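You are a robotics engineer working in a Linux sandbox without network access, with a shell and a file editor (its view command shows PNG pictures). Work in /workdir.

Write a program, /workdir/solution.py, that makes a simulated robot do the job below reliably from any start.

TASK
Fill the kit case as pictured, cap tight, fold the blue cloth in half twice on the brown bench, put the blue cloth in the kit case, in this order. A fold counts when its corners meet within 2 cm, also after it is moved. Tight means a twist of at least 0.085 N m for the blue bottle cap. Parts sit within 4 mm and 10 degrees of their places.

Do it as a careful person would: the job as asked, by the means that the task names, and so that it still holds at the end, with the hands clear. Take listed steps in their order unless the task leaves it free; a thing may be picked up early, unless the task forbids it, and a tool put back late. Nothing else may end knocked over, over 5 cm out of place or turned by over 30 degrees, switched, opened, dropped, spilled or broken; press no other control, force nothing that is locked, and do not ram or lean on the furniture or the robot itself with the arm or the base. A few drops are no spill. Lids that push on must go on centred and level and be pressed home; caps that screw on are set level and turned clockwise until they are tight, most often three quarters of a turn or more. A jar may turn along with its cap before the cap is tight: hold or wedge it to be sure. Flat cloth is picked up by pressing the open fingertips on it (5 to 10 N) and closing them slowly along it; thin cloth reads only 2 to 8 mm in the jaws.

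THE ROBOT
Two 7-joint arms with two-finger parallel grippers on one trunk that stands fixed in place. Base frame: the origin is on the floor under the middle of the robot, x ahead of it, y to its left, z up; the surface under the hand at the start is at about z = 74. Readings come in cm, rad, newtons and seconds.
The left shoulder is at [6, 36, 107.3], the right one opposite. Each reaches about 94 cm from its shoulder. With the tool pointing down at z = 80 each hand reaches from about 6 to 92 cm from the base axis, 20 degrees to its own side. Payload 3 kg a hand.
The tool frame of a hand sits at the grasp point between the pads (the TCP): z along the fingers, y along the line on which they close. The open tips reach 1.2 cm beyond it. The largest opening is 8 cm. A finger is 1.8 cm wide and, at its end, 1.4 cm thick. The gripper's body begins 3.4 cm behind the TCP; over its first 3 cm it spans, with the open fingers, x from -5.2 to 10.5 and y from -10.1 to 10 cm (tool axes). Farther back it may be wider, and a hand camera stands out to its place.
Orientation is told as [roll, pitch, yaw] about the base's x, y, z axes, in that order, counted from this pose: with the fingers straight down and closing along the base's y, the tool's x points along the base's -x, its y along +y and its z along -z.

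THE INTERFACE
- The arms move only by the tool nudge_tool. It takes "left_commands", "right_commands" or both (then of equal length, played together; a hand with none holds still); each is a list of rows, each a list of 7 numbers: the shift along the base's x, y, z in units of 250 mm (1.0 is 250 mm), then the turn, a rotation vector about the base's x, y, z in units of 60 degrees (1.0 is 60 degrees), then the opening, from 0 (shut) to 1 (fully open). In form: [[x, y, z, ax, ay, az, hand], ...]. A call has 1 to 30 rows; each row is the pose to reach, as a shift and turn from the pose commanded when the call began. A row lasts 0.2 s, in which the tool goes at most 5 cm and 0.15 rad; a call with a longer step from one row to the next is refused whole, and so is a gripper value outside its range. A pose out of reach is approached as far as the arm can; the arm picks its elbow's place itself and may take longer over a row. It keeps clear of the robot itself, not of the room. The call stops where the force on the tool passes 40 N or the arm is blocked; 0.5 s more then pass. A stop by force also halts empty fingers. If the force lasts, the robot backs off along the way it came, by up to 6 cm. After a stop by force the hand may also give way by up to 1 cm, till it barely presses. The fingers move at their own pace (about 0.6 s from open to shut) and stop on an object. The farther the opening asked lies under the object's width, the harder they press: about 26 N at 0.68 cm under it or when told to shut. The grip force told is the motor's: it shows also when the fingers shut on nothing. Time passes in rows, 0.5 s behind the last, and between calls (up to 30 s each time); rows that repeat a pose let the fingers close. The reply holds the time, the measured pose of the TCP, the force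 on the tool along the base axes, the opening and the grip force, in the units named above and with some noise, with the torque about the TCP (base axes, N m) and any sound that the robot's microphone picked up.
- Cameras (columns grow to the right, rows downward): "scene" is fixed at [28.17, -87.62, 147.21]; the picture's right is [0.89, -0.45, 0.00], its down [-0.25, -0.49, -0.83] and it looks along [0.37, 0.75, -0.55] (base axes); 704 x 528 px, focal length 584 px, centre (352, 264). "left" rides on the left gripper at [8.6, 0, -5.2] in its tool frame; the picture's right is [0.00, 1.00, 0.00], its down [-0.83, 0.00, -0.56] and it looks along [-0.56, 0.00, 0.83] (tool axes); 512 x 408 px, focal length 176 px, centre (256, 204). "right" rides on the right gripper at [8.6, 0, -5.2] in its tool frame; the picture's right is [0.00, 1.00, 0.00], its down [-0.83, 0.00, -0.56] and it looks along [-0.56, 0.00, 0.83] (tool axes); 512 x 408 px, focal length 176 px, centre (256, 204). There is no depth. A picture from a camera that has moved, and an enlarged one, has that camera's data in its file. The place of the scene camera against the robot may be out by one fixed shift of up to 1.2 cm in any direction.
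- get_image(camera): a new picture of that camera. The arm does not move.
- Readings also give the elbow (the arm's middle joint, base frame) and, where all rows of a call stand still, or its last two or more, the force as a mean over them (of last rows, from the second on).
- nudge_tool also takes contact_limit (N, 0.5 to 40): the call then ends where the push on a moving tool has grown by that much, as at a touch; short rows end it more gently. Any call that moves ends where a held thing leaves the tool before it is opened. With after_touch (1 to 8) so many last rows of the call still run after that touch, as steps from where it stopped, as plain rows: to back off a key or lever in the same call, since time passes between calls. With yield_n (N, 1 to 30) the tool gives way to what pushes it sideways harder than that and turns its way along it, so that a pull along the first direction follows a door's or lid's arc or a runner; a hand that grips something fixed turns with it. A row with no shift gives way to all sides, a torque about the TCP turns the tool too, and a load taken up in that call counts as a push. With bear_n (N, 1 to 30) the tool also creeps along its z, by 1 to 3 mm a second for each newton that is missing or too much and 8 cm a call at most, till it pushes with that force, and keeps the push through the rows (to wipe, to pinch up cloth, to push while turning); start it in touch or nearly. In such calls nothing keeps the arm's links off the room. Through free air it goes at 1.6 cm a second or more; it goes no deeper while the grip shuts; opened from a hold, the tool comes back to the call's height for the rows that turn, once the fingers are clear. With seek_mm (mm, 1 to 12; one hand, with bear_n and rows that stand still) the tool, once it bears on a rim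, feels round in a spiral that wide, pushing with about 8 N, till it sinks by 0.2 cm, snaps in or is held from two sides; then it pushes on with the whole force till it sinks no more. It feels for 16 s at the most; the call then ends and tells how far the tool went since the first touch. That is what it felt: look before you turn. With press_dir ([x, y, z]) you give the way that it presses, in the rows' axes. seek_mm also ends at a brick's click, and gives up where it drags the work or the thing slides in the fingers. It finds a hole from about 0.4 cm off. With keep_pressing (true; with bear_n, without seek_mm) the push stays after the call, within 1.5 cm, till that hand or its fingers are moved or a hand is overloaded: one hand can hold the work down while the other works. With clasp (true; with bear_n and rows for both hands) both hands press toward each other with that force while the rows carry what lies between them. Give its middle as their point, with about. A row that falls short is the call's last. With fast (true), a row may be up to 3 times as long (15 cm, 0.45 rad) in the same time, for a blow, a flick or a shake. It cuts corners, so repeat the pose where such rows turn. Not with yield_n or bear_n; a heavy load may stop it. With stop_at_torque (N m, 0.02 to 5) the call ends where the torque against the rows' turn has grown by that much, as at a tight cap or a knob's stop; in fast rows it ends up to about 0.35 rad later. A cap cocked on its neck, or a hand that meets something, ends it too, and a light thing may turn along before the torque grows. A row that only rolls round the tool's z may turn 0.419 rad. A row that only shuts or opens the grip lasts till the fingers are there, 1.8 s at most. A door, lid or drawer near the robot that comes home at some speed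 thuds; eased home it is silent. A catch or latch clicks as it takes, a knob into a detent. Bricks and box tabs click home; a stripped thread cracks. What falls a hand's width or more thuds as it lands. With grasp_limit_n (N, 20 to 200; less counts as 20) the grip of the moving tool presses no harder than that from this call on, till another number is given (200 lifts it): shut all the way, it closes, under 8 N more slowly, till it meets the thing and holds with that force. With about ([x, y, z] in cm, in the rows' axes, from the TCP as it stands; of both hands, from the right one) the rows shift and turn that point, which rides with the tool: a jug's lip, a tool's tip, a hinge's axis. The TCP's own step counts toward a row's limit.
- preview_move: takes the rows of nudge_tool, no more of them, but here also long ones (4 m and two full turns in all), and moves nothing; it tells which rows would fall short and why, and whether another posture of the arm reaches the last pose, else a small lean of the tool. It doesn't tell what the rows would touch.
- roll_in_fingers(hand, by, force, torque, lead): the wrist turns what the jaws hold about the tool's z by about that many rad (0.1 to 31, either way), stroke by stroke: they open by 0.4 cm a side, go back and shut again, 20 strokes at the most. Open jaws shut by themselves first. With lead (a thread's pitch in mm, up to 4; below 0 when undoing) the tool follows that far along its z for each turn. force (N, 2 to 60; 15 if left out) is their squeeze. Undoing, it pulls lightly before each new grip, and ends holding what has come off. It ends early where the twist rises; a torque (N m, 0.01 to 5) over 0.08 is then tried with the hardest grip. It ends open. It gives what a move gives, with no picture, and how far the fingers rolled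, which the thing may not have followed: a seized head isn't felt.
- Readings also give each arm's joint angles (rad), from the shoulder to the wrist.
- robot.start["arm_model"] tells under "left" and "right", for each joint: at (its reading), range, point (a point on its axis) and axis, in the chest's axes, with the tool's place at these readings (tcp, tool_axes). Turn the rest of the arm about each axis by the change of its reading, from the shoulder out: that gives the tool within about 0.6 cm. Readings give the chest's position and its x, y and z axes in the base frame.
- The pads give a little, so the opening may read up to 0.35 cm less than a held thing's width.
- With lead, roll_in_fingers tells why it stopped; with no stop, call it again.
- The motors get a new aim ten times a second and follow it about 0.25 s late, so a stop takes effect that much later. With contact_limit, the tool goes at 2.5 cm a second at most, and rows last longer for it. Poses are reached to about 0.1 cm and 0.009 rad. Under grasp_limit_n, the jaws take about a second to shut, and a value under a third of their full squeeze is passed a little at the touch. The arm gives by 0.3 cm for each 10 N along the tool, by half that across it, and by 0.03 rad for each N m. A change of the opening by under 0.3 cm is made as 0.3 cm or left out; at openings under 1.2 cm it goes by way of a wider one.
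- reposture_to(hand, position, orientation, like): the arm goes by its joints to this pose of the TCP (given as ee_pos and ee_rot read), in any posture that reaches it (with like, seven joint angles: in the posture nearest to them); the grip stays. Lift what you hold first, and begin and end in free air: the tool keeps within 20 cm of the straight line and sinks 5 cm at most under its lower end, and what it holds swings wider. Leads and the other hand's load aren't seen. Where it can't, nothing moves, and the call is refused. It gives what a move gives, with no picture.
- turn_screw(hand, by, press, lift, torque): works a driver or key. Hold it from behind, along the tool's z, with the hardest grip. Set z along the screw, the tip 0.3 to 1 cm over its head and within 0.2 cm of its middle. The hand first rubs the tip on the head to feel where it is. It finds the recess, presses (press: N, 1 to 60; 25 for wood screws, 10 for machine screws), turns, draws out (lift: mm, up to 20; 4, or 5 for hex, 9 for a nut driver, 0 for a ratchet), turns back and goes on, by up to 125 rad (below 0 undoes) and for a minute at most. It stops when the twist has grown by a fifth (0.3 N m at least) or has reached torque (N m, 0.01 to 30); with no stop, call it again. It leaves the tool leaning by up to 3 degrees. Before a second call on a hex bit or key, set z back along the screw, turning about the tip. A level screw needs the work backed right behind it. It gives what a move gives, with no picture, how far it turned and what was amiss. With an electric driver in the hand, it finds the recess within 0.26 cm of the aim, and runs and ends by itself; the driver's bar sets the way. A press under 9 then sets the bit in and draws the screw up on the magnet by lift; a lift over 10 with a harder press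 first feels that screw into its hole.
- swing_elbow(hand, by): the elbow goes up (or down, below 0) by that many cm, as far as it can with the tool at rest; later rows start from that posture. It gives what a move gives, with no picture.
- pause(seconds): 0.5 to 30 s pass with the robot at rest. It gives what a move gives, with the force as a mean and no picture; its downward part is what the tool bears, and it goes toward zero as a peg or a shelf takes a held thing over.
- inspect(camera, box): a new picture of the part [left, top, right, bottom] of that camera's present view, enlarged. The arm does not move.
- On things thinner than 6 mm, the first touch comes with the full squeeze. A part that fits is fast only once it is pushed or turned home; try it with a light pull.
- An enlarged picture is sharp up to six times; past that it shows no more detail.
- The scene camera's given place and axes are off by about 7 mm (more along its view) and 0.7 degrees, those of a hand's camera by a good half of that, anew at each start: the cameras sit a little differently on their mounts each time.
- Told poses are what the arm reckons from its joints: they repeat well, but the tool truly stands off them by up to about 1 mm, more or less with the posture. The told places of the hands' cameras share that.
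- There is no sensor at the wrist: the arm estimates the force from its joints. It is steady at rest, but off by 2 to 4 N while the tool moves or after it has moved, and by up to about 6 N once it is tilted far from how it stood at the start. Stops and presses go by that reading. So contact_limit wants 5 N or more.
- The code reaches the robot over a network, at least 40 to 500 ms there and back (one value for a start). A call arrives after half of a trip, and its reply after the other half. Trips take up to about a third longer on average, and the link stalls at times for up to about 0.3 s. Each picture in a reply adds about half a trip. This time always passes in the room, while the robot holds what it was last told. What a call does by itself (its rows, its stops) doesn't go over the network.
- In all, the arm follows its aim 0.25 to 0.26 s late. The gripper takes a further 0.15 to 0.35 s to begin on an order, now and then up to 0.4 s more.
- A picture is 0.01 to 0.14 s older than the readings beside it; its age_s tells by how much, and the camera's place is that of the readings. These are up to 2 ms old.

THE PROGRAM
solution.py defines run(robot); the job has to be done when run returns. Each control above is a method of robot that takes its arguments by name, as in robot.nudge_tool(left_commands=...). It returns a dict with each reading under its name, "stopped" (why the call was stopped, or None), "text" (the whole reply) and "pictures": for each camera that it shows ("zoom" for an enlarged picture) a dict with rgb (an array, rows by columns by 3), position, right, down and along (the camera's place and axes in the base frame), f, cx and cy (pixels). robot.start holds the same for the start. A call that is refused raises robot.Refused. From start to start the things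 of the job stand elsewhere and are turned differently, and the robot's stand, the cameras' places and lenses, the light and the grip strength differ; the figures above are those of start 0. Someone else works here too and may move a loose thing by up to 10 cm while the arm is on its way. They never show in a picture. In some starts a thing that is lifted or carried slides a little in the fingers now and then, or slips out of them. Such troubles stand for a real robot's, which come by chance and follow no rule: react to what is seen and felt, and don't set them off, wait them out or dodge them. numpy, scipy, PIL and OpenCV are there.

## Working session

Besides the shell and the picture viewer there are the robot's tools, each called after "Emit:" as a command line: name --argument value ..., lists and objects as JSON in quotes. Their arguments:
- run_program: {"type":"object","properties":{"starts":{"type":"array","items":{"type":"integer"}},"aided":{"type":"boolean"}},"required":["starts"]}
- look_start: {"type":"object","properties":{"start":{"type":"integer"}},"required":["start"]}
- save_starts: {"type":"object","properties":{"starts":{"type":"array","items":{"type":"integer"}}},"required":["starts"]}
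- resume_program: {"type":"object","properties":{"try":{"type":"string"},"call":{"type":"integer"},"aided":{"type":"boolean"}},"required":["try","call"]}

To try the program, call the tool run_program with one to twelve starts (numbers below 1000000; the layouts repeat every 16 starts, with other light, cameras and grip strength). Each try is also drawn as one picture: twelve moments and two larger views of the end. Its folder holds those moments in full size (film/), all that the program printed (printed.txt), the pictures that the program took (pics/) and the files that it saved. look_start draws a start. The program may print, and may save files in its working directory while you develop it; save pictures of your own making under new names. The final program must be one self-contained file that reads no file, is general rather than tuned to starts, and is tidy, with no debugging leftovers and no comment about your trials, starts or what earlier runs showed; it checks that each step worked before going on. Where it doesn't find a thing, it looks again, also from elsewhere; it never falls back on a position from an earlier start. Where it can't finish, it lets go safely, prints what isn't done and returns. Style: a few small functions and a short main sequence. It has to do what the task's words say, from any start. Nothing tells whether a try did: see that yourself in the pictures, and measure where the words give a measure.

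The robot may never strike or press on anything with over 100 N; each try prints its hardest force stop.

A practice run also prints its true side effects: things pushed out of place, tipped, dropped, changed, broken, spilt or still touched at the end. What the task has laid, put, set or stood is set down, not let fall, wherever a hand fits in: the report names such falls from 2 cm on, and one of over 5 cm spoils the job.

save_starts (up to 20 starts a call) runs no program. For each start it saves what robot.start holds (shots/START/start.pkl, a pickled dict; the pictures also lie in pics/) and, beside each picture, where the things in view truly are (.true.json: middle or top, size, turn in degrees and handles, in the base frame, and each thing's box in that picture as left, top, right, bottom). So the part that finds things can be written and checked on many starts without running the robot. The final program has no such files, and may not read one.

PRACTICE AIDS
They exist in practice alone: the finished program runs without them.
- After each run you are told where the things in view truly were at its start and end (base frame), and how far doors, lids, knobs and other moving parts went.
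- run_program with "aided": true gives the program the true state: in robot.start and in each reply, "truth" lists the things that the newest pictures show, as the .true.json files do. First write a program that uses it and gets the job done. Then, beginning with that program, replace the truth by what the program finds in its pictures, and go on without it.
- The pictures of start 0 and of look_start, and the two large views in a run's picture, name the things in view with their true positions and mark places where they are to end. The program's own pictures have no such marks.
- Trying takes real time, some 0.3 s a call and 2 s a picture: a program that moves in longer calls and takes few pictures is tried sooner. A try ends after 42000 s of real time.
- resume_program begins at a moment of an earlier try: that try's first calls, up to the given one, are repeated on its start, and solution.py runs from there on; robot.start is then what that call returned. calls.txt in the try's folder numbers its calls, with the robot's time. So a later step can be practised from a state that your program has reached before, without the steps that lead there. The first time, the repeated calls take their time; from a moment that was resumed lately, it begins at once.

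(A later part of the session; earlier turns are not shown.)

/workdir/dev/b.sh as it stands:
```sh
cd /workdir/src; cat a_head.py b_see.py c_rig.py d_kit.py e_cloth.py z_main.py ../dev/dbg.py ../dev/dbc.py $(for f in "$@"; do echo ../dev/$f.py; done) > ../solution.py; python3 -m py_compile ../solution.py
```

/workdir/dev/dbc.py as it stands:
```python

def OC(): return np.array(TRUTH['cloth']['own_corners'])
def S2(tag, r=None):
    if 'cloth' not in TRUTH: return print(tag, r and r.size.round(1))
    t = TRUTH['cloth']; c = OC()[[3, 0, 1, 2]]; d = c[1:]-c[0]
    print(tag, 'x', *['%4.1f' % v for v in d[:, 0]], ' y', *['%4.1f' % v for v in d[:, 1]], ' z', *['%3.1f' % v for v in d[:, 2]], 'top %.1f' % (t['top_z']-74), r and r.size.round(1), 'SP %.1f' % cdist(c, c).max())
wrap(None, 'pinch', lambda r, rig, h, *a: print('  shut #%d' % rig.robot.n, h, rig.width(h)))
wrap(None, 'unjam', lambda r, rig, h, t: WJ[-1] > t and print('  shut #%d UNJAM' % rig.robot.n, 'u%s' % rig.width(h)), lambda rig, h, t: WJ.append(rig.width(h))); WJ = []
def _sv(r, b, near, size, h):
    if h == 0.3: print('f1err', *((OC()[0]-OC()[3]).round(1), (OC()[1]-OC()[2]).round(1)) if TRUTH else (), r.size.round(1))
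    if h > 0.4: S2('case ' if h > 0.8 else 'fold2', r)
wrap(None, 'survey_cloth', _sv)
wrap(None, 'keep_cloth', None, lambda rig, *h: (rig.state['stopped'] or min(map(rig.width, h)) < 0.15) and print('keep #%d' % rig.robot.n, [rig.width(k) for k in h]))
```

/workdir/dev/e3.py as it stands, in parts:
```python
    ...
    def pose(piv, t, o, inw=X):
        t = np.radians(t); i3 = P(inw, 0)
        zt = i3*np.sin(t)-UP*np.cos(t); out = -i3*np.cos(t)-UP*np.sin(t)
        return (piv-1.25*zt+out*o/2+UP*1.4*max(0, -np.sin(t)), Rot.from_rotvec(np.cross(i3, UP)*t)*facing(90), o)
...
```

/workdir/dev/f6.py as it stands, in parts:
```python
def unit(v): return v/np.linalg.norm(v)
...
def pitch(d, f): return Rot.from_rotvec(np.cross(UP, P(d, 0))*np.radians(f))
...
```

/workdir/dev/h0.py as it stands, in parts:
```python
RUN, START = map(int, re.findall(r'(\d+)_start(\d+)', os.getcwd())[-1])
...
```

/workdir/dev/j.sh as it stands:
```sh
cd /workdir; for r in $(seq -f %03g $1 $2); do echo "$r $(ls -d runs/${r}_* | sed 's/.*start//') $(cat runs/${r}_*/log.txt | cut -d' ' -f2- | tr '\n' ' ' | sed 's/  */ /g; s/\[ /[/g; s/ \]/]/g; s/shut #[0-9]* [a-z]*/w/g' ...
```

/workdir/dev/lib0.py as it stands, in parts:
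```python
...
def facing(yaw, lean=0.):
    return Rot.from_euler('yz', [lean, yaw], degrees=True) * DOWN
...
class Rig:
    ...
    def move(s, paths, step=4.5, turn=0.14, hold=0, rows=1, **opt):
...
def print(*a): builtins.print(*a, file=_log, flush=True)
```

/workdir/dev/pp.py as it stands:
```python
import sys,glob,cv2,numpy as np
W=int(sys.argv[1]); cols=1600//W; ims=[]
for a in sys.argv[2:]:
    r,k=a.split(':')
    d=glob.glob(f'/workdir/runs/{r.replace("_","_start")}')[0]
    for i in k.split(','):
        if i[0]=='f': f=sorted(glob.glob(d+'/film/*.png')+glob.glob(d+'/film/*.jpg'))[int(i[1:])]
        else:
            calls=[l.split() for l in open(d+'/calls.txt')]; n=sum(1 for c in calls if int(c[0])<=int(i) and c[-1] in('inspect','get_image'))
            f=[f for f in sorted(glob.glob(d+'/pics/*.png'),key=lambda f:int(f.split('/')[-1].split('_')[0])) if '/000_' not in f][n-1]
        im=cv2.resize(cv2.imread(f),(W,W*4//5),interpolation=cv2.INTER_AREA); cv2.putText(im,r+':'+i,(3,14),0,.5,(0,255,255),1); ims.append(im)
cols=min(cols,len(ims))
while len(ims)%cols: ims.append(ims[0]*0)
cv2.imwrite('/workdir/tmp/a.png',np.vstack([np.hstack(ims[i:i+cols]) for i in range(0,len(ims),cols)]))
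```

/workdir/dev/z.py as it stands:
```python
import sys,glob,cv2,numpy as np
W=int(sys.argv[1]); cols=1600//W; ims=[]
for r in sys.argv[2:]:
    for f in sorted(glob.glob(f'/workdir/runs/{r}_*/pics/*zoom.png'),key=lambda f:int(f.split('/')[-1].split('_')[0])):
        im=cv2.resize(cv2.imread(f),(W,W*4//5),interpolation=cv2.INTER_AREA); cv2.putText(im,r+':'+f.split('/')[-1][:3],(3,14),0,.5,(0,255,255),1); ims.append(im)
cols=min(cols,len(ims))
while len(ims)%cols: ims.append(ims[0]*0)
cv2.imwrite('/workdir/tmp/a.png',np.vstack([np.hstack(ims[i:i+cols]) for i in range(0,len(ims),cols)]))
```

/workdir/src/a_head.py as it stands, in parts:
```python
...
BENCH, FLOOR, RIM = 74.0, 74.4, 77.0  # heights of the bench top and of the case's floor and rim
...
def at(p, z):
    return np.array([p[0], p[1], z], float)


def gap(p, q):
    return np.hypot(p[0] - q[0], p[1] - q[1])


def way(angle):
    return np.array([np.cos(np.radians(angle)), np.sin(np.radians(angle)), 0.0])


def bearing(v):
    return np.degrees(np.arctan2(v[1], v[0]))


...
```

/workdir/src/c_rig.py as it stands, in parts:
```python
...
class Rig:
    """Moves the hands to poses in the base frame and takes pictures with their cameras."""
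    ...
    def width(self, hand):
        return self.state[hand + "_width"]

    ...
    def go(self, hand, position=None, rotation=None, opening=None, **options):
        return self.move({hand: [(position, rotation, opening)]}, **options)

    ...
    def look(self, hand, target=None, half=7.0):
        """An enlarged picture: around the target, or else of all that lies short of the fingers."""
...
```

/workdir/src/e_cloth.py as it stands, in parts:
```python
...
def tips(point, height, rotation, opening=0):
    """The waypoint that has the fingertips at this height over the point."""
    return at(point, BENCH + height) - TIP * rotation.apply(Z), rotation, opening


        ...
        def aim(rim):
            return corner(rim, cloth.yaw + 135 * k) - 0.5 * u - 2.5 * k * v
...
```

Emit:
resume_program --try "133_start93" --call 84 --aided true

```text
start 93: the program ran to its end; ended at 197 s after 9 calls; force stops 0; side effects: none; picture: runs/135_start93/film.png
truly, at the start (base frame, cm): silver dip bottle middle [49.0, 33.3, 77.6], turned 43.0 degrees; red polish pot middle [53.9, 23.8, 76.1], turned -135.0 degrees; round brush middle [63.9, 19.2, 79.2], turned 95.0 degrees; blue bottle cap middle [47.2, 21.2, 74.8], turned 39.0 degrees; white pot lid middle [64.6, 34.8, 74.5], turned 169.0 degrees; blue cloth middle [57.0, -3.2, 74.0], its own corners [[39.2, 10.1, 74.1], [43.6, -19.8, 74.1], [73.7, -16.0, 74.1], [69.4, 13.9, 74.1]], 100% lying open; brown bench top [69.0, -2.0, 74.0], turned -90.0 degrees; kit case top [51.0, -32.0, 74.4], turned -90.0 degrees; brush block middle [63.9, 19.2, 75.2], turned -85.0 degrees; kit case middle [54.0, -32.0, 75.5], turned -90.0 degrees
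truly, at the end (base frame, cm): silver dip bottle middle [49.0, 33.3, 77.6], turned 43.0 degrees; red polish pot middle [53.9, 23.8, 76.1], turned -135.0 degrees; blue bottle cap middle [47.2, 21.2, 74.8], turned 39.0 degrees; blue cloth middle [49.8, 7.3, 74.4], its own corners [[42.5, 13.2, 74.2], [42.8, 15.7, 74.3], [42.7, 15.3, 74.5], [43.0, 13.4, 74.1]], 29% lying open; brown bench top [69.0, -2.0, 74.0], turned -90.0 degrees; kit case top [51.0, -32.0, 74.4], turned -90.0 degrees; brush block middle [63.9, 19.2, 75.2], turned -85.0 degrees; care kit leaflet middle [88.5, 1.6, 87.3], turned -79.0 degrees; kit case middle [54.0, -32.0, 75.5], turned -90.0 degrees
```

Emit:
resume_program --try "133_start84" --call 76 --aided true

```text
start 84: the program ran to its end; ended at 156 s after 9 calls; force stops 0; side effects: none; picture: runs/136_start84/film.png
truly, at the start (base frame, cm): silver dip bottle middle [42.5, 38.1, 77.6], turned -62.0 degrees; red polish pot middle [51.6, 26.2, 76.1], turned -141.0 degrees; round brush middle [58.8, 34.0, 79.2], turned 97.0 degrees; blue bottle cap middle [57.8, 27.0, 74.8], turned -94.0 degrees; white pot lid middle [41.2, 30.8, 74.5], turned 141.0 degrees; blue cloth middle [49.1, 2.2, 74.0], its own corners [[33.4, 17.9, 74.1], [33.5, -12.3, 74.1], [63.8, -12.9, 74.1], [63.8, 17.4, 74.1]], 100% lying open; brown bench top [64.0, 3.0, 74.0], turned -90.0 degrees; kit case top [46.0, -27.0, 74.4], turned -90.0 degrees; brush block middle [58.8, 34.0, 75.2], turned -83.0 degrees; kit case middle [49.0, -27.0, 75.5], turned -90.0 degrees
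truly, at the end (base frame, cm): silver dip bottle middle [42.5, 38.1, 77.6], turned -62.0 degrees; red polish pot middle [51.6, 26.2, 76.1], turned -141.0 degrees; blue bottle cap middle [57.8, 27.0, 74.8], turned -94.0 degrees; white pot lid middle [41.2, 30.8, 74.5], turned 141.0 degrees; blue cloth middle [44.3, 11.7, 74.5], its own corners [[36.8, 18.3, 74.2], [37.3, 19.6, 75.2], [37.3, 18.9, 75.2], [37.7, 18.4, 74.1]], 27% lying open; brown bench top [64.0, 3.0, 74.0], turned -90.0 degrees; kit case top [46.0, -27.0, 74.4], turned -90.0 degrees; care kit leaflet middle [85.4, 14.3, 87.3], turned -95.0 degrees; kit case middle [49.0, -27.0, 75.5], turned -90.0 degrees
```

```bash
cd /workdir; sh dev/j.sh 134 136; python3 dev/z.py 400 134 135 136
```

```text
134 90 90 {} held F [0.1 -0.1 0.5] A [38.1 23.] x -0.6 0.9 1.1 y -0.1 -6.8 -7.1 z 0.0 1.3 0.4 top 3.4 None SP 7.2 open F [1.3 1. 2.5] A [38.1 23.] x -0.6 1.0 0.9 y -0.1 -6.1 -7.2 z 0.0 2.5 1.6 top 3.3 None SP 7.4 out F [1.3 -1.5 0.7] A [38.1 23.] x -0.6 -0.2 1.0 y 0.0 2.0 2.1 z 0.0 1.1 1.9 top 3.5 None SP 3.3 up F [0.9 0.2 -0.1] A [38.1 23.] x -0.6 -0.4 0.3 y 0.0 2.0 2.2 z 0.0 1.0 0.7 top 2.6 None SP 2.5 
135 93 93 {} held F [-0.1 0.7 -0.2] A [43. 13.4] x -0.5 1.6 1.5 y -0.3 -7.7 -8.0 z 0.1 0.6 0.4 top 3.2 None SP 8.1 open F [-0.5 -0.3 1.1] A [43. 13.4] x -0.5 1.4 1.3 y -0.2 -6.7 -7.2 z 0.0 0.6 0.3 top 3.2 None SP 7.3 out F [-0.8 -1.2 -0.8] A [43. 13.4] x -0.5 -0.2 -0.3 y -0.2 2.3 1.9 z 0.1 0.2 0.4 top 2.6 None SP 2.5 up F [0.6 0.1 -1.] A [43. 13.4] x -0.5 -0.2 -0.3 y -0.2 2.3 1.9 z 0.1 0.2 0.4 top 2.6 None SP 2.5 
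136 84 84 {} held F [-0.1 0.9 3.8] A [37.7 18.4] x -0.9 1.0 1.8 y -0.1 -7.1 -7.4 z 0.0 2.5 0.4 top 4.0 None SP 7.8 open F [0. -0.2 -1.4] A [37.7 18.4] x -0.9 -0.4 -0.4 y -0.1 1.2 0.5 z 0.1 1.1 1.1 top 3.0 None SP 1.7 out F [-0.4 1. -1.6] A [37.7 18.4] x -0.9 -0.4 -0.4 y -0.1 1.2 0.5 z 0.1 1.1 1.1 top 3.0 None SP 1.7 up F [-0.6 3. -2.1] A [37.7 18.4] x -0.9 -0.4 -0.4 y -0.1 1.2 0.5 z 0.1 1.1 1.1 top 3.0 None SP 1.7 
```

View /workdir/tmp/a.png

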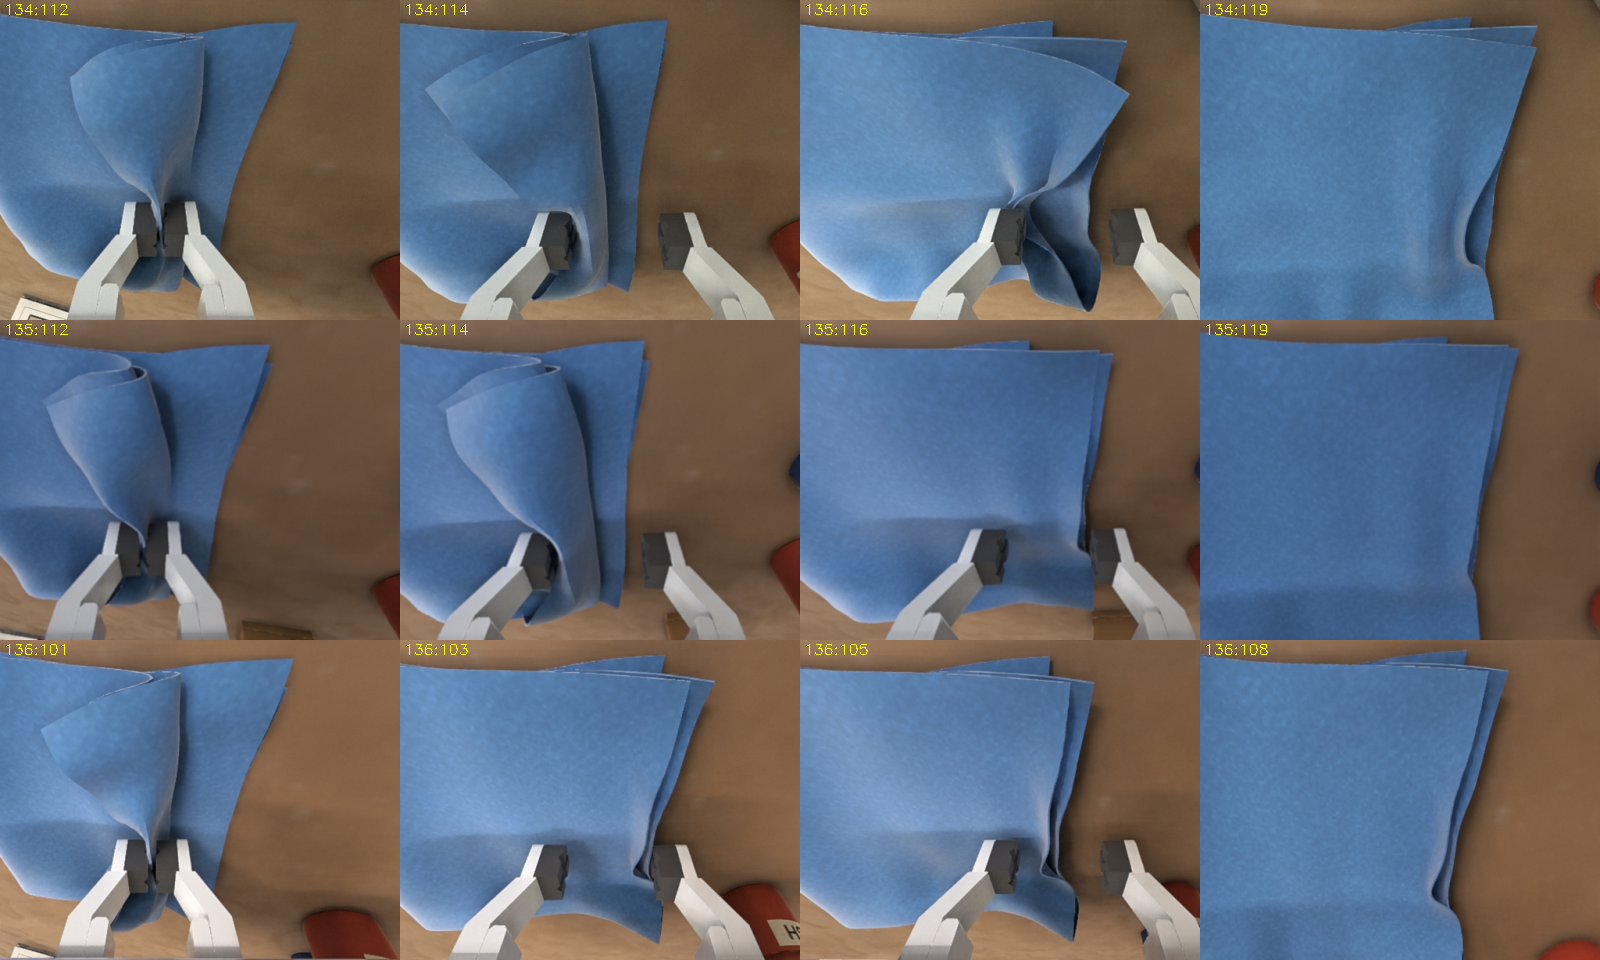

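```bash
cd /workdir; for d in runs/132_*; do echo "${d##*start} $(grep crease $d/log.txt | cut -d' ' -f4- | sed 's/  */ /g') $(grep fold2 $d/log.txt | tail -1 | sed 's/.* y / y /; s/ z .*top/ top/; s/  */ /g')"; done; for r in 106 133; do for d in runs/${r}_*; do echo "${d##*start} $(grep fold2 $d/log.txt | tail -1 | sed 's/.* y / y /; s/ z .*top/ top/; s/  */ /g')"; done; done
```

```text
32 [0.53 0.43] w 0.3 v [14.91 15.34 6.26 5.93] z [0.1 0.4 2.2 1.5]  y 0.4 0.7 -0.5 top 3.7 [16.1 16. ] SP 2.3
35 [0.44 0.47] w 0.27 v [14.91 14.92 6.53 5.52] z [0.1 0.1 2.6 1.1]  y 0.0 -0.5 -2.1 top 3.1 [16.2 15.6] SP 2.5
36 [ 0.49 -0.07] w 0.26 v [15.42 15.83 8.23 5.53] z [0.1 0.3 4.2 0.5]  y 0.6 -1.6 -2.6 top 3.2 [16. 16.4] SP 3.5
42 [0.22 0.22] w 0.28 v [14.79 14.99 5.08 4.78] z [0.1 0.9 1.1 0.6]  y 0.2 0.2 -1.1 top 4.5 [15.9 15.6] SP 1.7
44 [0.45 0.51] w 0.28 v [14.72 15.23 5.76 4.86] z [0.1 0.9 2.3 1. ]  y 0.7 -0.3 -1.6 top 4.0 [15.6 15.9] SP 2.4
45 [0.48 0.55] w 0.26 v [14.84 15.24 6.45 5.94] z [0.1 0.3 2.4 1.5]  y 0.3 -0.2 -1.8 top 3.0 [16. 15.6] SP 2.4
48 [0.29 0.29] w 0.35 v [15.22 15.24 6.74 5.73] z [0.1 0.2 3.1 1.1]  y 0.1 -1.4 -1.5 top 2.9 [16.8 15.3] SP 3.2
51 [0.26 0.18] w 0.26 v [15.09 15.19 5.61 4.72] z [0.1 0.1 1.3 0.6]  y 0.2 0.2 -1.6 top 3.1 [15.3 15.8] SP 2.4
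52 [0.49 0.22] w 0.25 v [14.82 14.82 6.72 6.52] z [0.1 0.2 2.5 2.6]  y 0.0 0.9 -0.5 top 4.9 [15.3 16.1] SP 2.1
58 [ 1.41 -0.11] w 0.47 v [15.33 15.33 6.71 6.32] z [0.1 0.3 2.7 0.9]  y 0.0 -0.4 -1.0 top 3.3 [16.3 15.4] SP 1.2
60 [0.6 0.21] w 0.27 v [15.3 15.5 5.15 4.53] z [0.1 0.3 1.9 1.3]  y 0.2 -0.7 -2.0 top 3.7 [15.5 15.8] SP 2.5
61 [0.54 0.55] w 0.31 v [14.81 15.51 4.42 4.32] z [0.1 0.3 2.7 2.6]  y 0.7 -0.6 -2.0 top 3.1 [15.5 16. ] SP 3.3
0  y 0.5 0.3 0.1 top 3.7 [16.5 15.6] SP 1.3
10  y 0.3 0.0 -0.4 top 3.3 [16.2 16.1] SP 1.1
12 
13  y 0.4 0.5 -0.2 top 2.8 [15.7 16. ] SP 1.0
16  y 0.5 0.0 -0.5 top 4.0 [16. 16.1] SP 1.3
19  y -0.1 0.1 -0.5 top 3.3 [16.3 15.8] SP 1.0
20  y 0.3 0.0 -0.4 top 4.0 [15.8 16. ] SP 1.0
21  y 0.2 0.2 -0.1 top 3.4 [15.9 16.3] SP 0.9
26  y 0.6 0.6 0.1 top 2.8 [16. 15.9] SP 0.9
3  y 0.1 1.0 0.4 top 4.1 [16.2 15.9] SP 1.3
4  y 0.0 0.8 0.3 top 3.5 [16.1 16. ] SP 1.0
5  y 0.0 0.2 -0.4 top 3.6 [15.7 16. ] SP 0.9
64  y -0.5 1.8 1.2 top 2.6 [15.9 16.8] SP 2.3
67  y -0.1 0.4 -0.3 top 2.7 [15.5 15.7] SP 1.7
68  y -0.5 0.2 -0.9 top 3.4 [16.2 15.7] SP 1.6
74  y -0.1 0.2 -0.7 top 3.5 [16.2 15.7] SP 1.1
76  y -0.4 -0.2 -1.0 top 3.4 [16.2 15.8] SP 1.3
77  y -0.5 1.3 0.3 top 3.3 [16.3 15.9] SP 2.0
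80  y -0.1 1.2 0.7 top 3.2 [16.3 15.9] SP 1.4
83  y -0.2 0.2 -0.1 top 3.3 [15.8 16.1] SP 1.1
84  y -0.1 1.2 0.5 top 3.0 [16. 16.] SP 1.5
90  y 0.0 2.1 2.1 top 2.6 [15.8 17.2] SP 2.2
92  y -0.1 0.5 -0.1 top 3.9 [15.8 15.7] SP 0.9
93  y -0.2 2.2 1.8 top 2.7 [15.8 17.2] SP 2.4
```

```bash
cd /workdir; cat dev/pk.py; python3 dev/pk.py 400 133 2 90 93 64 77 76 68 74 92
```

```text
import sys,re,glob,subprocess
W,run,which=sys.argv[1:4]; a=[]
for s in sys.argv[4:]:
    L=[l for l in open(f'/workdir/runs/{run}_start{s}/log.txt') if '  shut' in l]
    n=[int(re.search(r'#(\d+)',l).group(1)) for l in L]
    k=[i for i,l in enumerate(L) if 'right' in l][-1]
    a.append(f'{run}_{s}:'+(f'{n[k]-4},{n[-1]+1}' if which=='3' else f'{n[2]-4},{n[k-1]+1}'))
subprocess.run(['python3','/workdir/dev/pp.py',W]+a)
```

View /workdir/tmp/a.png

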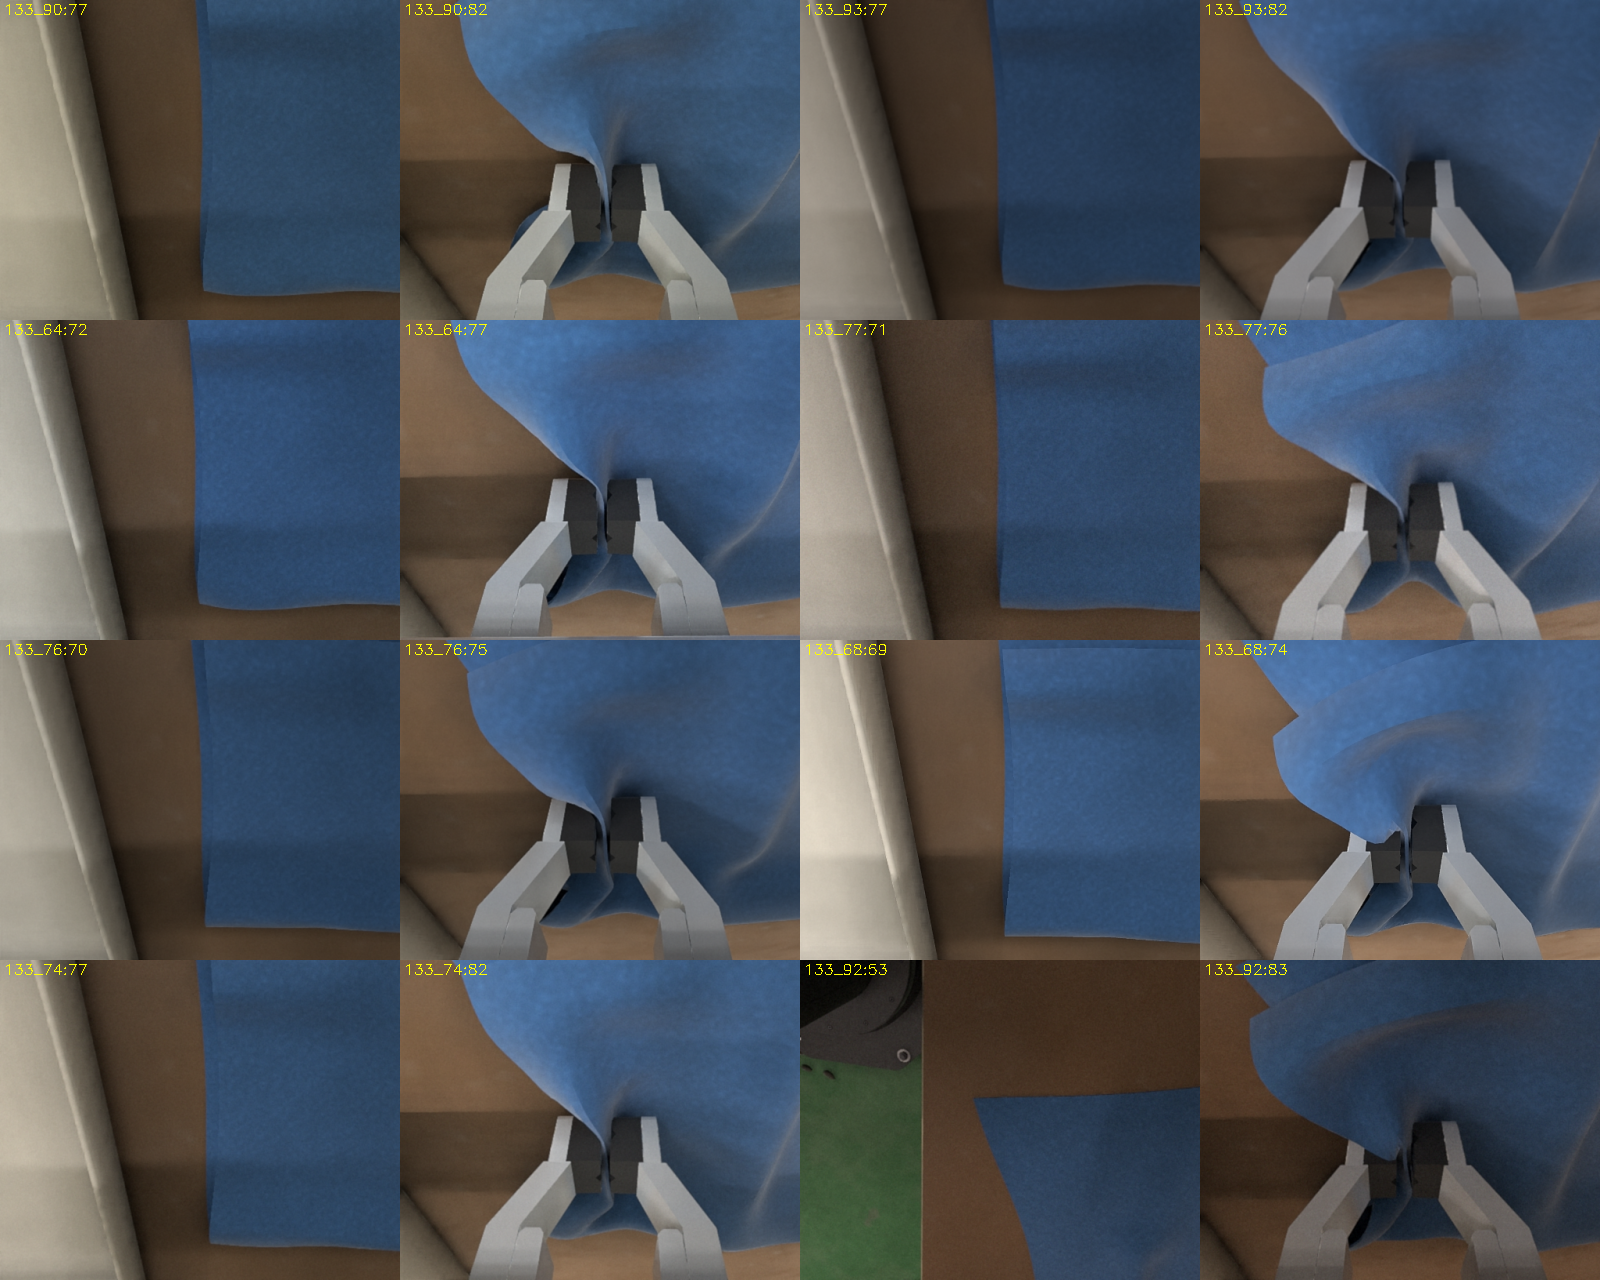

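```bash
cd /workdir; python3 dev/pp.py 520 133_90:89 133_93:89 133_64:84 133_76:82 133_68:81 133_74:89
```

```text
(no output)
```

View /workdir/tmp/a.png

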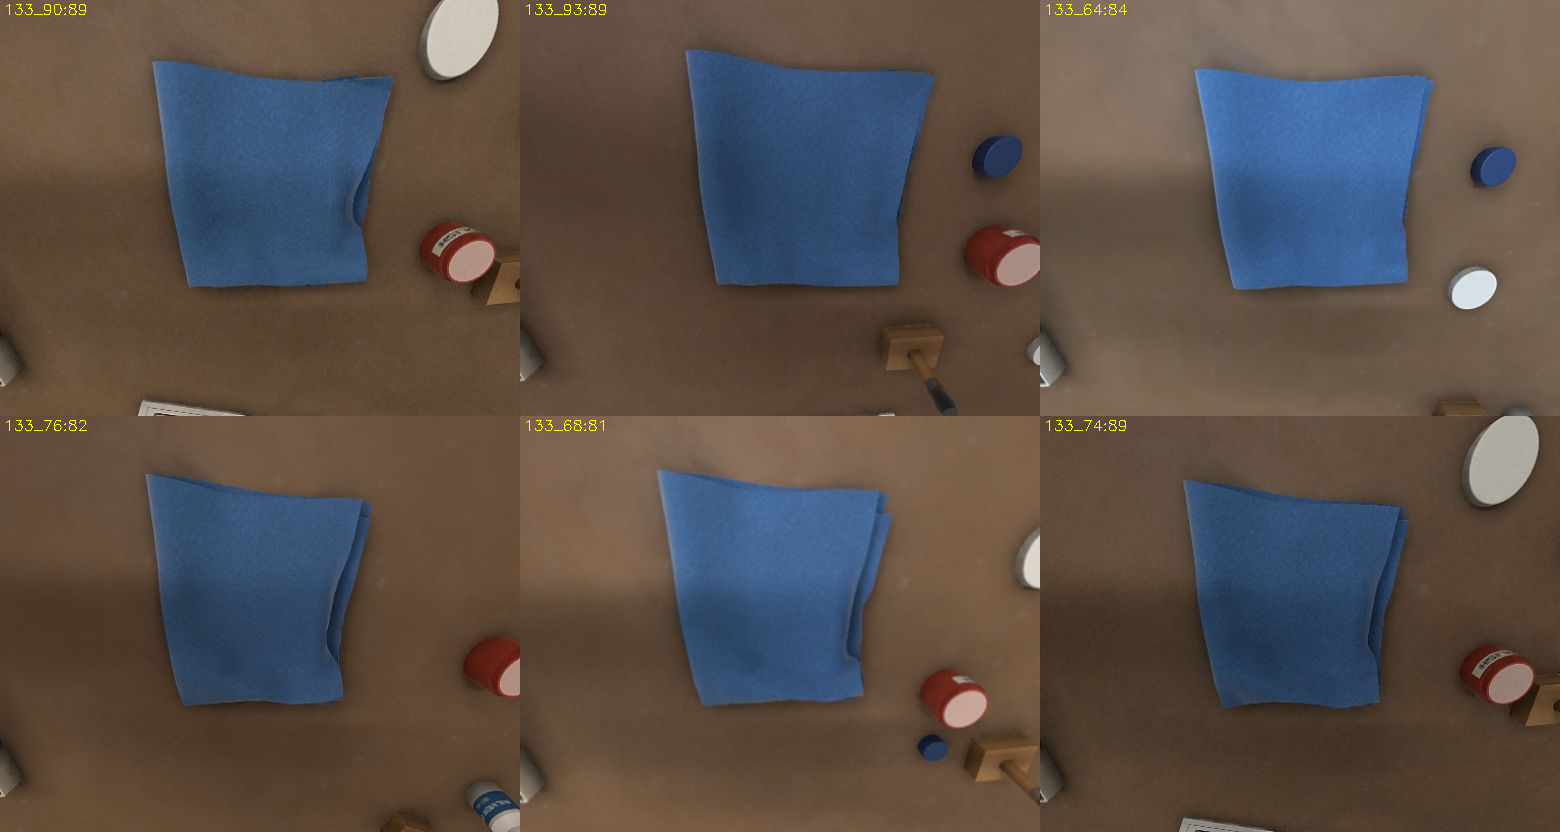

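```bash
cd /workdir; cat > dev/w5.py <<'E'

def run(robot):
    V = dict(lift=0.2, out=4, h=1.2, first=0.7, more=0.7, dr=0); V.update(VS[(RUN - R0) % len(VS)]); print(START, VS[(RUN - R0) % len(VS)])
    rig = Rig(robot); h = 'left'; p, R = rig.pose(h); rig.aim[h] = (p, R, 0); pin = at(p, BENCH)
    u = unit(at(R.apply(-X), 0)); v = np.cross(Z, u); R = facing(bearing(u))
    rig.robot.get_image(camera='scene'); A = OC()[3].copy(); far = max((OC()[[0, 3]] - pin) @ v)
    hinge = pin + ((far + 4.6) / 2 - 4.6) * v; radius = gap(pin, hinge) - 0.5; print('far %.1f' % far)
    def swing(centre, radius, *stages):
        rig.move({h: [tips(centre - radius * way(angle)[0] * v, 0.45 + radius * way(angle)[1], pitch(v, lean) * R) for angle, lean in stages]}, step=1.5)
    def see(tag):
        rig.look(h); S2('\n  ' + tag + ' w %s F %s A %s' % (rig.width(h), np.array(rig.state['left_contact_force']), (OC()[3] - A)[:2]))
    swing(hinge, radius, (15, -10), (30, -25), (50, -35), (70, -35), (90, -30)); see('top')
    swing(hinge + V['first'] * v, radius + V['dr'], (110, -20), (130, -10), (150, 0), (165, 5), (176, 10)); see('held')
    end = rig.aim[h][0] + (V['more'] - V['first'] - V['dr']) * v; rig.go(h, end, step=0.5); see('pulled')
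    rig.go(h, end + 2 * v + V['lift'] * Z, R, 4, rows=4, hold=2)
    rig.move({h: [tips(end + V['out'] * v, V['h'], R, 4), tips(end + V['out'] * v, 4, R, 4), tips(end, 11, R, 4)]}, step=1.2); see('up  ')
E
cat > dev/vs.py <<'E'

R0 = 137; VS = [dict(first=-2.0)]
E
sh dev/b.sh m h0 vs w5
```

```text
(no output)
```

Emit:
resume_program --try "133_start90" --call 82 --aided true

```text
start 90: the program ran to its end; ended at 176 s after 12 calls; force stops 0; side effects: none; picture: runs/137_start90/film.png
truly, at the start (base frame, cm): silver dip bottle middle [39.0, 36.8, 77.6], turned -144.0 degrees; red polish pot middle [48.9, 32.5, 76.1], turned -74.0 degrees; round brush middle [51.5, 39.3, 79.2], turned 96.0 degrees; blue bottle cap middle [42.9, 53.5, 74.8], turned 52.0 degrees; white pot lid middle [35.7, 28.7, 74.5], turned -115.0 degrees; blue cloth middle [53.0, 6.7, 74.0], its own corners [[36.9, 22.0, 74.1], [37.7, -8.2, 74.1], [68.1, -8.0, 74.1], [67.3, 22.2, 74.1]], 100% lying open; brown bench top [64.0, 8.0, 74.0], turned -90.0 degrees; kit case top [46.0, -22.0, 74.4], turned -90.0 degrees; brush block middle [51.5, 39.3, 75.2], turned -84.0 degrees; care kit leaflet middle [82.1, 19.6, 87.3], turned -103.0 degrees; kit case middle [49.0, -22.0, 75.5], turned -90.0 degrees
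truly, at the end (base frame, cm): silver dip bottle middle [39.0, 36.8, 77.6], turned -144.0 degrees; red polish pot middle [48.9, 32.5, 76.1], turned -74.0 degrees; round brush middle [51.5, 39.3, 79.2], turned 96.0 degrees; blue bottle cap middle [42.9, 53.5, 74.8], turned 52.0 degrees; white pot lid middle [35.7, 28.7, 74.5], turned -115.0 degrees; blue cloth middle [44.8, 15.7, 74.5], its own corners [[37.7, 23.8, 74.1], [37.9, 22.4, 75.4], [37.9, 21.8, 75.4], [38.2, 23.8, 74.1]], 27% lying open; brown bench top [64.0, 8.0, 74.0], turned -90.0 degrees; kit case top [46.0, -22.0, 74.4], turned -90.0 degrees; brush block middle [51.5, 39.3, 75.2], turned -84.0 degrees; care kit leaflet middle [82.1, 19.6, 87.3], turned -103.0 degrees; kit case middle [49.0, -22.0, 75.5], turned -90.0 degrees
```

Emit:
resume_program --try "133_start93" --call 82 --aided true

```text
start 93: the program ran to its end; ended at 198 s after 12 calls; force stops 0; side effects: none; picture: runs/138_start93/film.png
truly, at the start (base frame, cm): silver dip bottle middle [49.0, 33.3, 77.6], turned 43.0 degrees; red polish pot middle [53.9, 23.8, 76.1], turned -135.0 degrees; round brush middle [63.9, 19.2, 79.2], turned 95.0 degrees; blue bottle cap middle [47.2, 21.2, 74.8], turned 39.0 degrees; white pot lid middle [64.6, 34.8, 74.5], turned 169.0 degrees; blue cloth middle [57.0, -3.2, 74.0], its own corners [[39.2, 10.1, 74.1], [43.6, -19.8, 74.1], [73.7, -16.0, 74.1], [69.4, 13.9, 74.1]], 100% lying open; brown bench top [69.0, -2.0, 74.0], turned -90.0 degrees; kit case top [51.0, -32.0, 74.4], turned -90.0 degrees; brush block middle [63.9, 19.2, 75.2], turned -85.0 degrees; kit case middle [54.0, -32.0, 75.5], turned -90.0 degrees
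truly, at the end (base frame, cm): silver dip bottle middle [49.0, 33.3, 77.6], turned 43.0 degrees; red polish pot middle [53.9, 23.8, 76.1], turned -135.0 degrees; blue bottle cap middle [47.2, 21.2, 74.8], turned 39.0 degrees; blue cloth middle [49.7, 7.0, 74.5], its own corners [[42.4, 15.0, 74.1], [42.9, 13.4, 75.0], [42.7, 12.7, 75.0], [42.9, 15.2, 74.1]], 28% lying open; brown bench top [69.0, -2.0, 74.0], turned -90.0 degrees; kit case top [51.0, -32.0, 74.4], turned -90.0 degrees; brush block middle [63.9, 19.2, 75.2], turned -85.0 degrees; care kit leaflet middle [88.5, 1.6, 87.3], turned -79.0 degrees; kit case middle [54.0, -32.0, 75.5], turned -90.0 degrees
```

Emit:
resume_program --try "133_start76" --call 75 --aided true

```text
start 76: the program ran to its end; ended at 171 s after 12 calls; force stops 0; side effects: none; picture: runs/139_start76/film.png
truly, at the start (base frame, cm): silver dip bottle middle [64.6, 27.9, 77.6], turned -18.0 degrees; red polish pot middle [48.7, 21.5, 76.1], turned 161.0 degrees; round brush middle [70.7, 20.5, 79.2], turned 67.0 degrees; blue bottle cap middle [58.5, 32.6, 74.8], turned -101.0 degrees; white pot lid middle [44.9, 28.4, 74.5], turned -148.0 degrees; blue cloth middle [49.7, -7.0, 74.0], its own corners [[31.3, 5.4, 74.1], [37.2, -24.3, 74.1], [67.1, -18.9, 74.1], [61.2, 10.8, 74.1]], 100% lying open; brown bench top [64.0, -7.0, 74.0], turned -90.0 degrees; kit case top [46.0, -37.0, 74.4], turned -90.0 degrees; care kit leaflet middle [84.4, -12.3, 87.3], turned -87.0 degrees; brush block middle [70.7, 20.5, 75.2], turned -113.0 degrees; kit case middle [49.0, -37.0, 75.5], turned -90.0 degrees
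truly, at the end (base frame, cm): silver dip bottle middle [64.6, 27.9, 77.6], turned -18.0 degrees; red polish pot middle [48.7, 21.5, 76.1], turned 161.0 degrees; blue bottle cap middle [58.5, 32.6, 74.8], turned -101.0 degrees; white pot lid middle [44.9, 28.4, 74.5], turned -148.0 degrees; blue cloth middle [45.2, 1.2, 74.5], its own corners [[38.4, 8.6, 74.2], [38.9, 8.6, 75.2], [37.9, 7.7, 75.2], [38.1, 8.9, 74.1]], 27% lying open; brown bench top [64.0, -7.0, 74.0], turned -90.0 degrees; kit case top [46.0, -37.0, 74.4], turned -90.0 degrees; brush block middle [70.7, 20.5, 75.2], turned -113.0 degrees; kit case middle [49.0, -37.0, 75.5], turned -90.0 degrees; care kit leaflet middle [84.4, -12.3, 87.3], turned -87.0 degrees
```

```bash
cd /workdir; for r in 137 138 139; do cut -c1-170 runs/${r}_*/log.txt | grep -v '^[0-9]* $' | sed 's/  */ /g'; done; python3 dev/z.py 400 137 138 139
```

```text
 90 {'first': -2.0}
162 far 25.4
 top w 0.35 F [-0.3 0.9 0.4] A [0. 0.] x -0.5 4.0 4.9 y -0.2 -19.6 -18.7 z 0.0 9.0 7.4 top 11.7 None SP 21.9
 held w 0.34 F [2.4 1.3 4.9] A [0. 0.] x -0.5 1.5 1.6 y -0.2 -10.2 -10.7 z 0.0 3.2 0.4 top 3.8 None SP 10.8
 pulled w 0.36 F [0.9 1.6 3.1] A [0.1 0.8] x -0.5 1.7 1.9 y 0.0 -8.4 -9.3 z 0.0 3.6 1.0 top 4.0 None SP 9.7
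 up w 3.98 F [-0.1 0.6 -0.2] A [0.1 0.8] x -0.5 -0.3 -0.3 y 0.0 -1.4 -2.0 z 0.0 1.3 1.3 top 3.0 None SP 2.4
 93 {'first': -2.0}
181 far 25.6
 top w 0.31 F [-0.6 1.6 0.2] A [0. 0.] x -0.4 4.3 4.7 y -0.4 -19.2 -19.2 z 0.1 7.2 6.7 top 11.7 None SP 21.0
 held w 0.31 F [0.3 0.6 4.7] A [0. 0.] x -0.4 2.4 2.3 y -0.4 -11.3 -11.7 z 0.1 0.8 0.5 top 3.8 None SP 11.9
 pulled w 0.35 F [-0.1 1.9 1.1] A [0. 1.2] x -0.5 2.3 2.1 y -0.2 -10.0 -10.3 z 0.1 1.2 0.7 top 4.0 None SP 10.5
 up w 4.02 F [-1.1 0.4 -0.2] A [-0.1 1.8] x -0.5 0.0 -0.2 y -0.2 -1.8 -2.5 z 0.0 0.9 0.9 top 3.3 None SP 2.7
 76 {'first': -2.0}
155 far 25.8
 top w 0.45 F [ 0. -2.2 0.4] A [0. 0.] x 0.4 3.7 4.6 y -0.5 -19.1 -19.5 z 0.2 8.8 7.4 top 11.9 None SP 21.4
 held w 0.45 F [-0.1 0.1 0.4] A [0. 0.] x 0.5 2.1 1.1 y -0.5 -10.5 -10.9 z 0.2 1.9 0.9 top 3.7 None SP 11.0
 pulled w 0.45 F [-0.4 -0.5 -1.1] A [0. 0.1] x 0.4 2.2 1.1 y -0.4 -7.8 -8.3 z 0.1 2.5 1.0 top 3.9 None SP 8.5
 up w 3.99 F [ 0.3 1.3 -1.3] A [0. 0.1] x 0.3 0.8 -0.2 y -0.3 -0.3 -1.2 z 0.1 1.1 1.1 top 3.3 None SP 1.6
```

View /workdir/tmp/a.png

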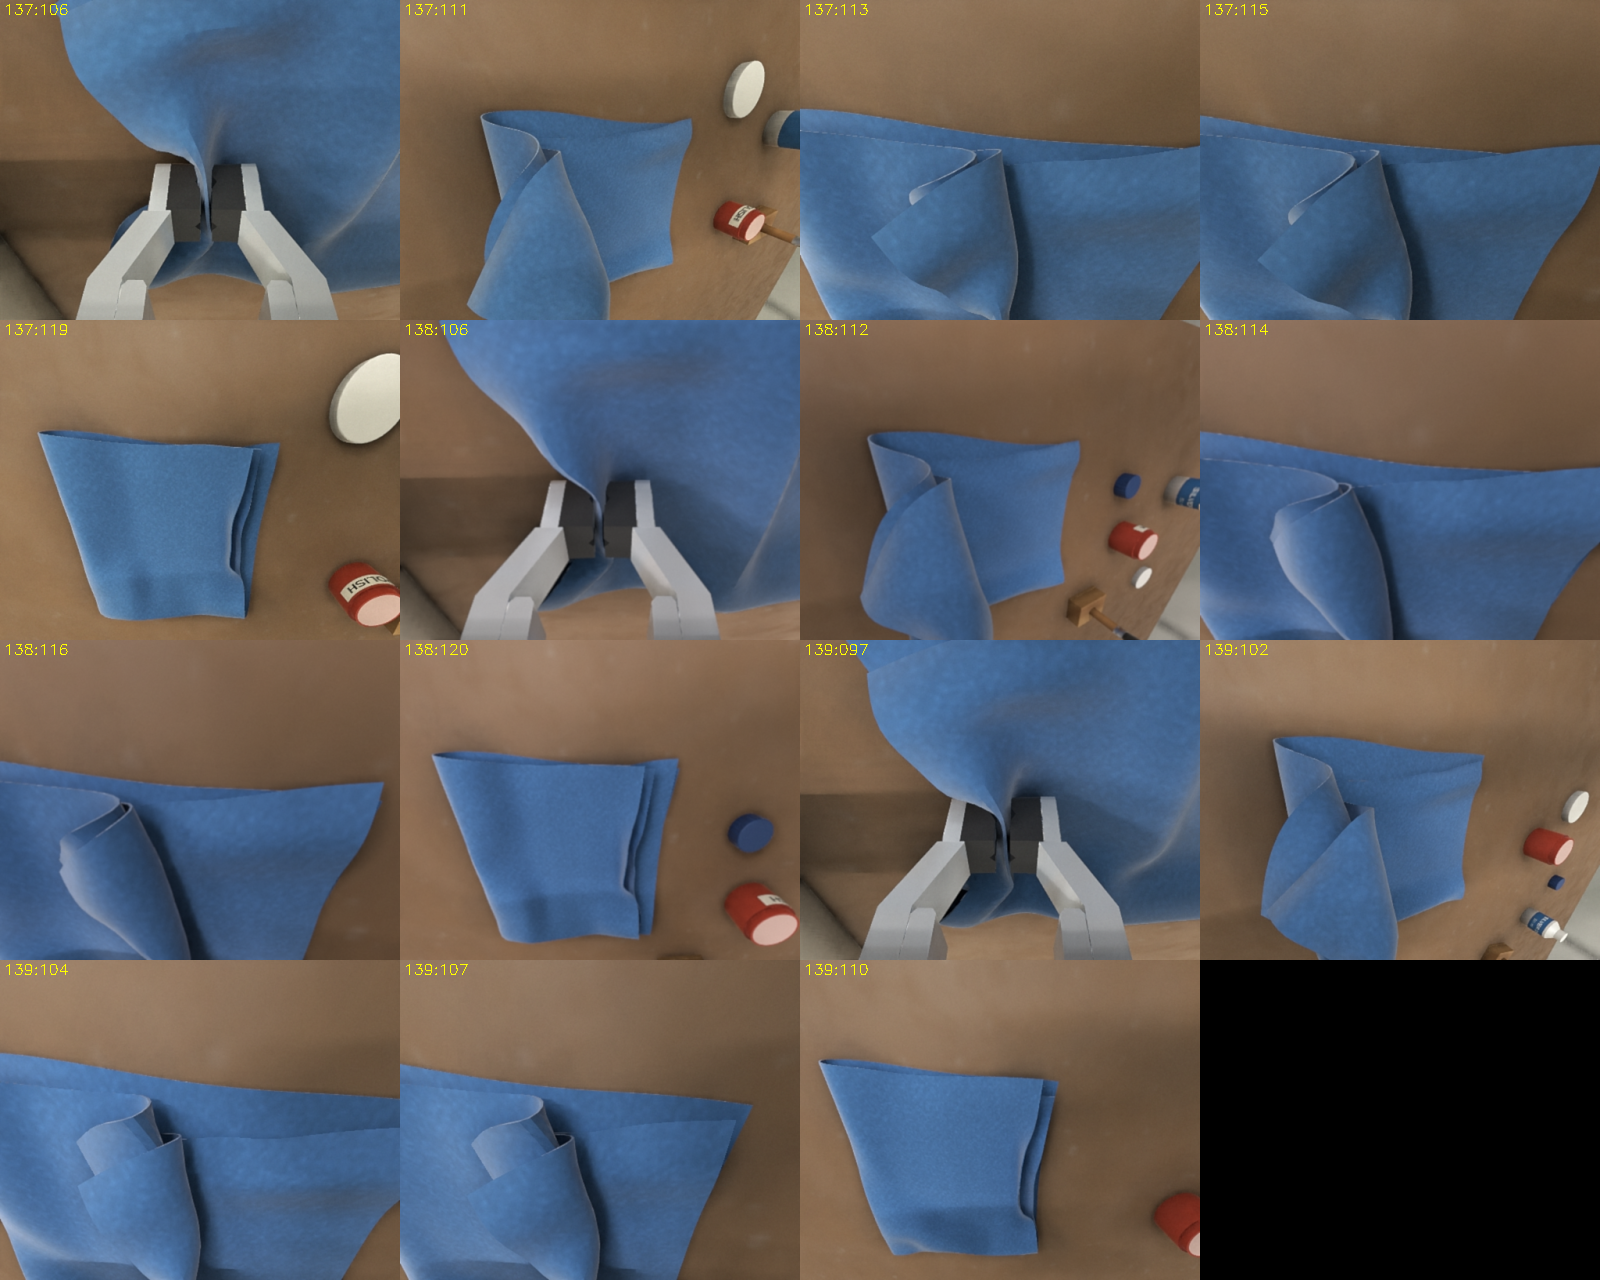

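```bash
cd /workdir; cat > dev/w5.py <<'E'

def run(robot):
    V = dict(lift=0.2, out=4, h=1.2, more=1.3, path=((-9, 9.5, -15), (-6.5, 8, 0), (-4, 5.5, 10), (-2, 3.5, 15), (-0.5, 2.5, 15), (0, 1.3, 12))); V.update(VS[(RUN - R0) % len(VS)]); print(START, VS[(RUN - R0) % len(VS)])
    rig = Rig(robot); h = 'left'; p, R = rig.pose(h); rig.aim[h] = (p, R, 0); pin = at(p, BENCH)
    u = unit(at(R.apply(-X), 0)); v = np.cross(Z, u); R = facing(bearing(u))
    rig.robot.get_image(camera='scene'); A = OC()[3].copy(); far = max((OC()[[0, 3]] - pin) @ v)
    hinge = pin + ((far + 4.6) / 2 - 4.6) * v; radius = gap(pin, hinge) - 0.5
    def swing(centre, radius, *stages):
        rig.move({h: [tips(centre - radius * way(angle)[0] * v, 0.45 + radius * way(angle)[1], pitch(v, lean) * R) for angle, lean in stages]}, step=1.5)
    def see(tag):
        rig.look(h); S2('\n  ' + tag + ' F %s A %s' % (rig.state['left_contact_force'][2], (OC()[3] - A)[:2]))
    swing(hinge, radius, (15, -10), (30, -25), (50, -35), (70, -35), (90, -30))
    rig.move({h: [tips(hinge + (radius + V['more'] + a) * v, b, pitch(v, lean) * R) for a, b, lean in V['path']]}, step=1.5); see('held')
    end = rig.aim[h][0]
    rig.go(h, end + 2 * v + V['lift'] * Z, R, 4, rows=4, hold=2)
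    rig.move({h: [tips(end + V['out'] * v, V['h'], R, 4), tips(end + V['out'] * v, 4, R, 4), tips(end, 11, R, 4)]}, step=1.2); see('up  ')
E
cat > dev/vs.py <<'E'

R0 = 140; VS = [dict()]
E
sh dev/b.sh m h0 vs w5
```

```text
(no output)
```

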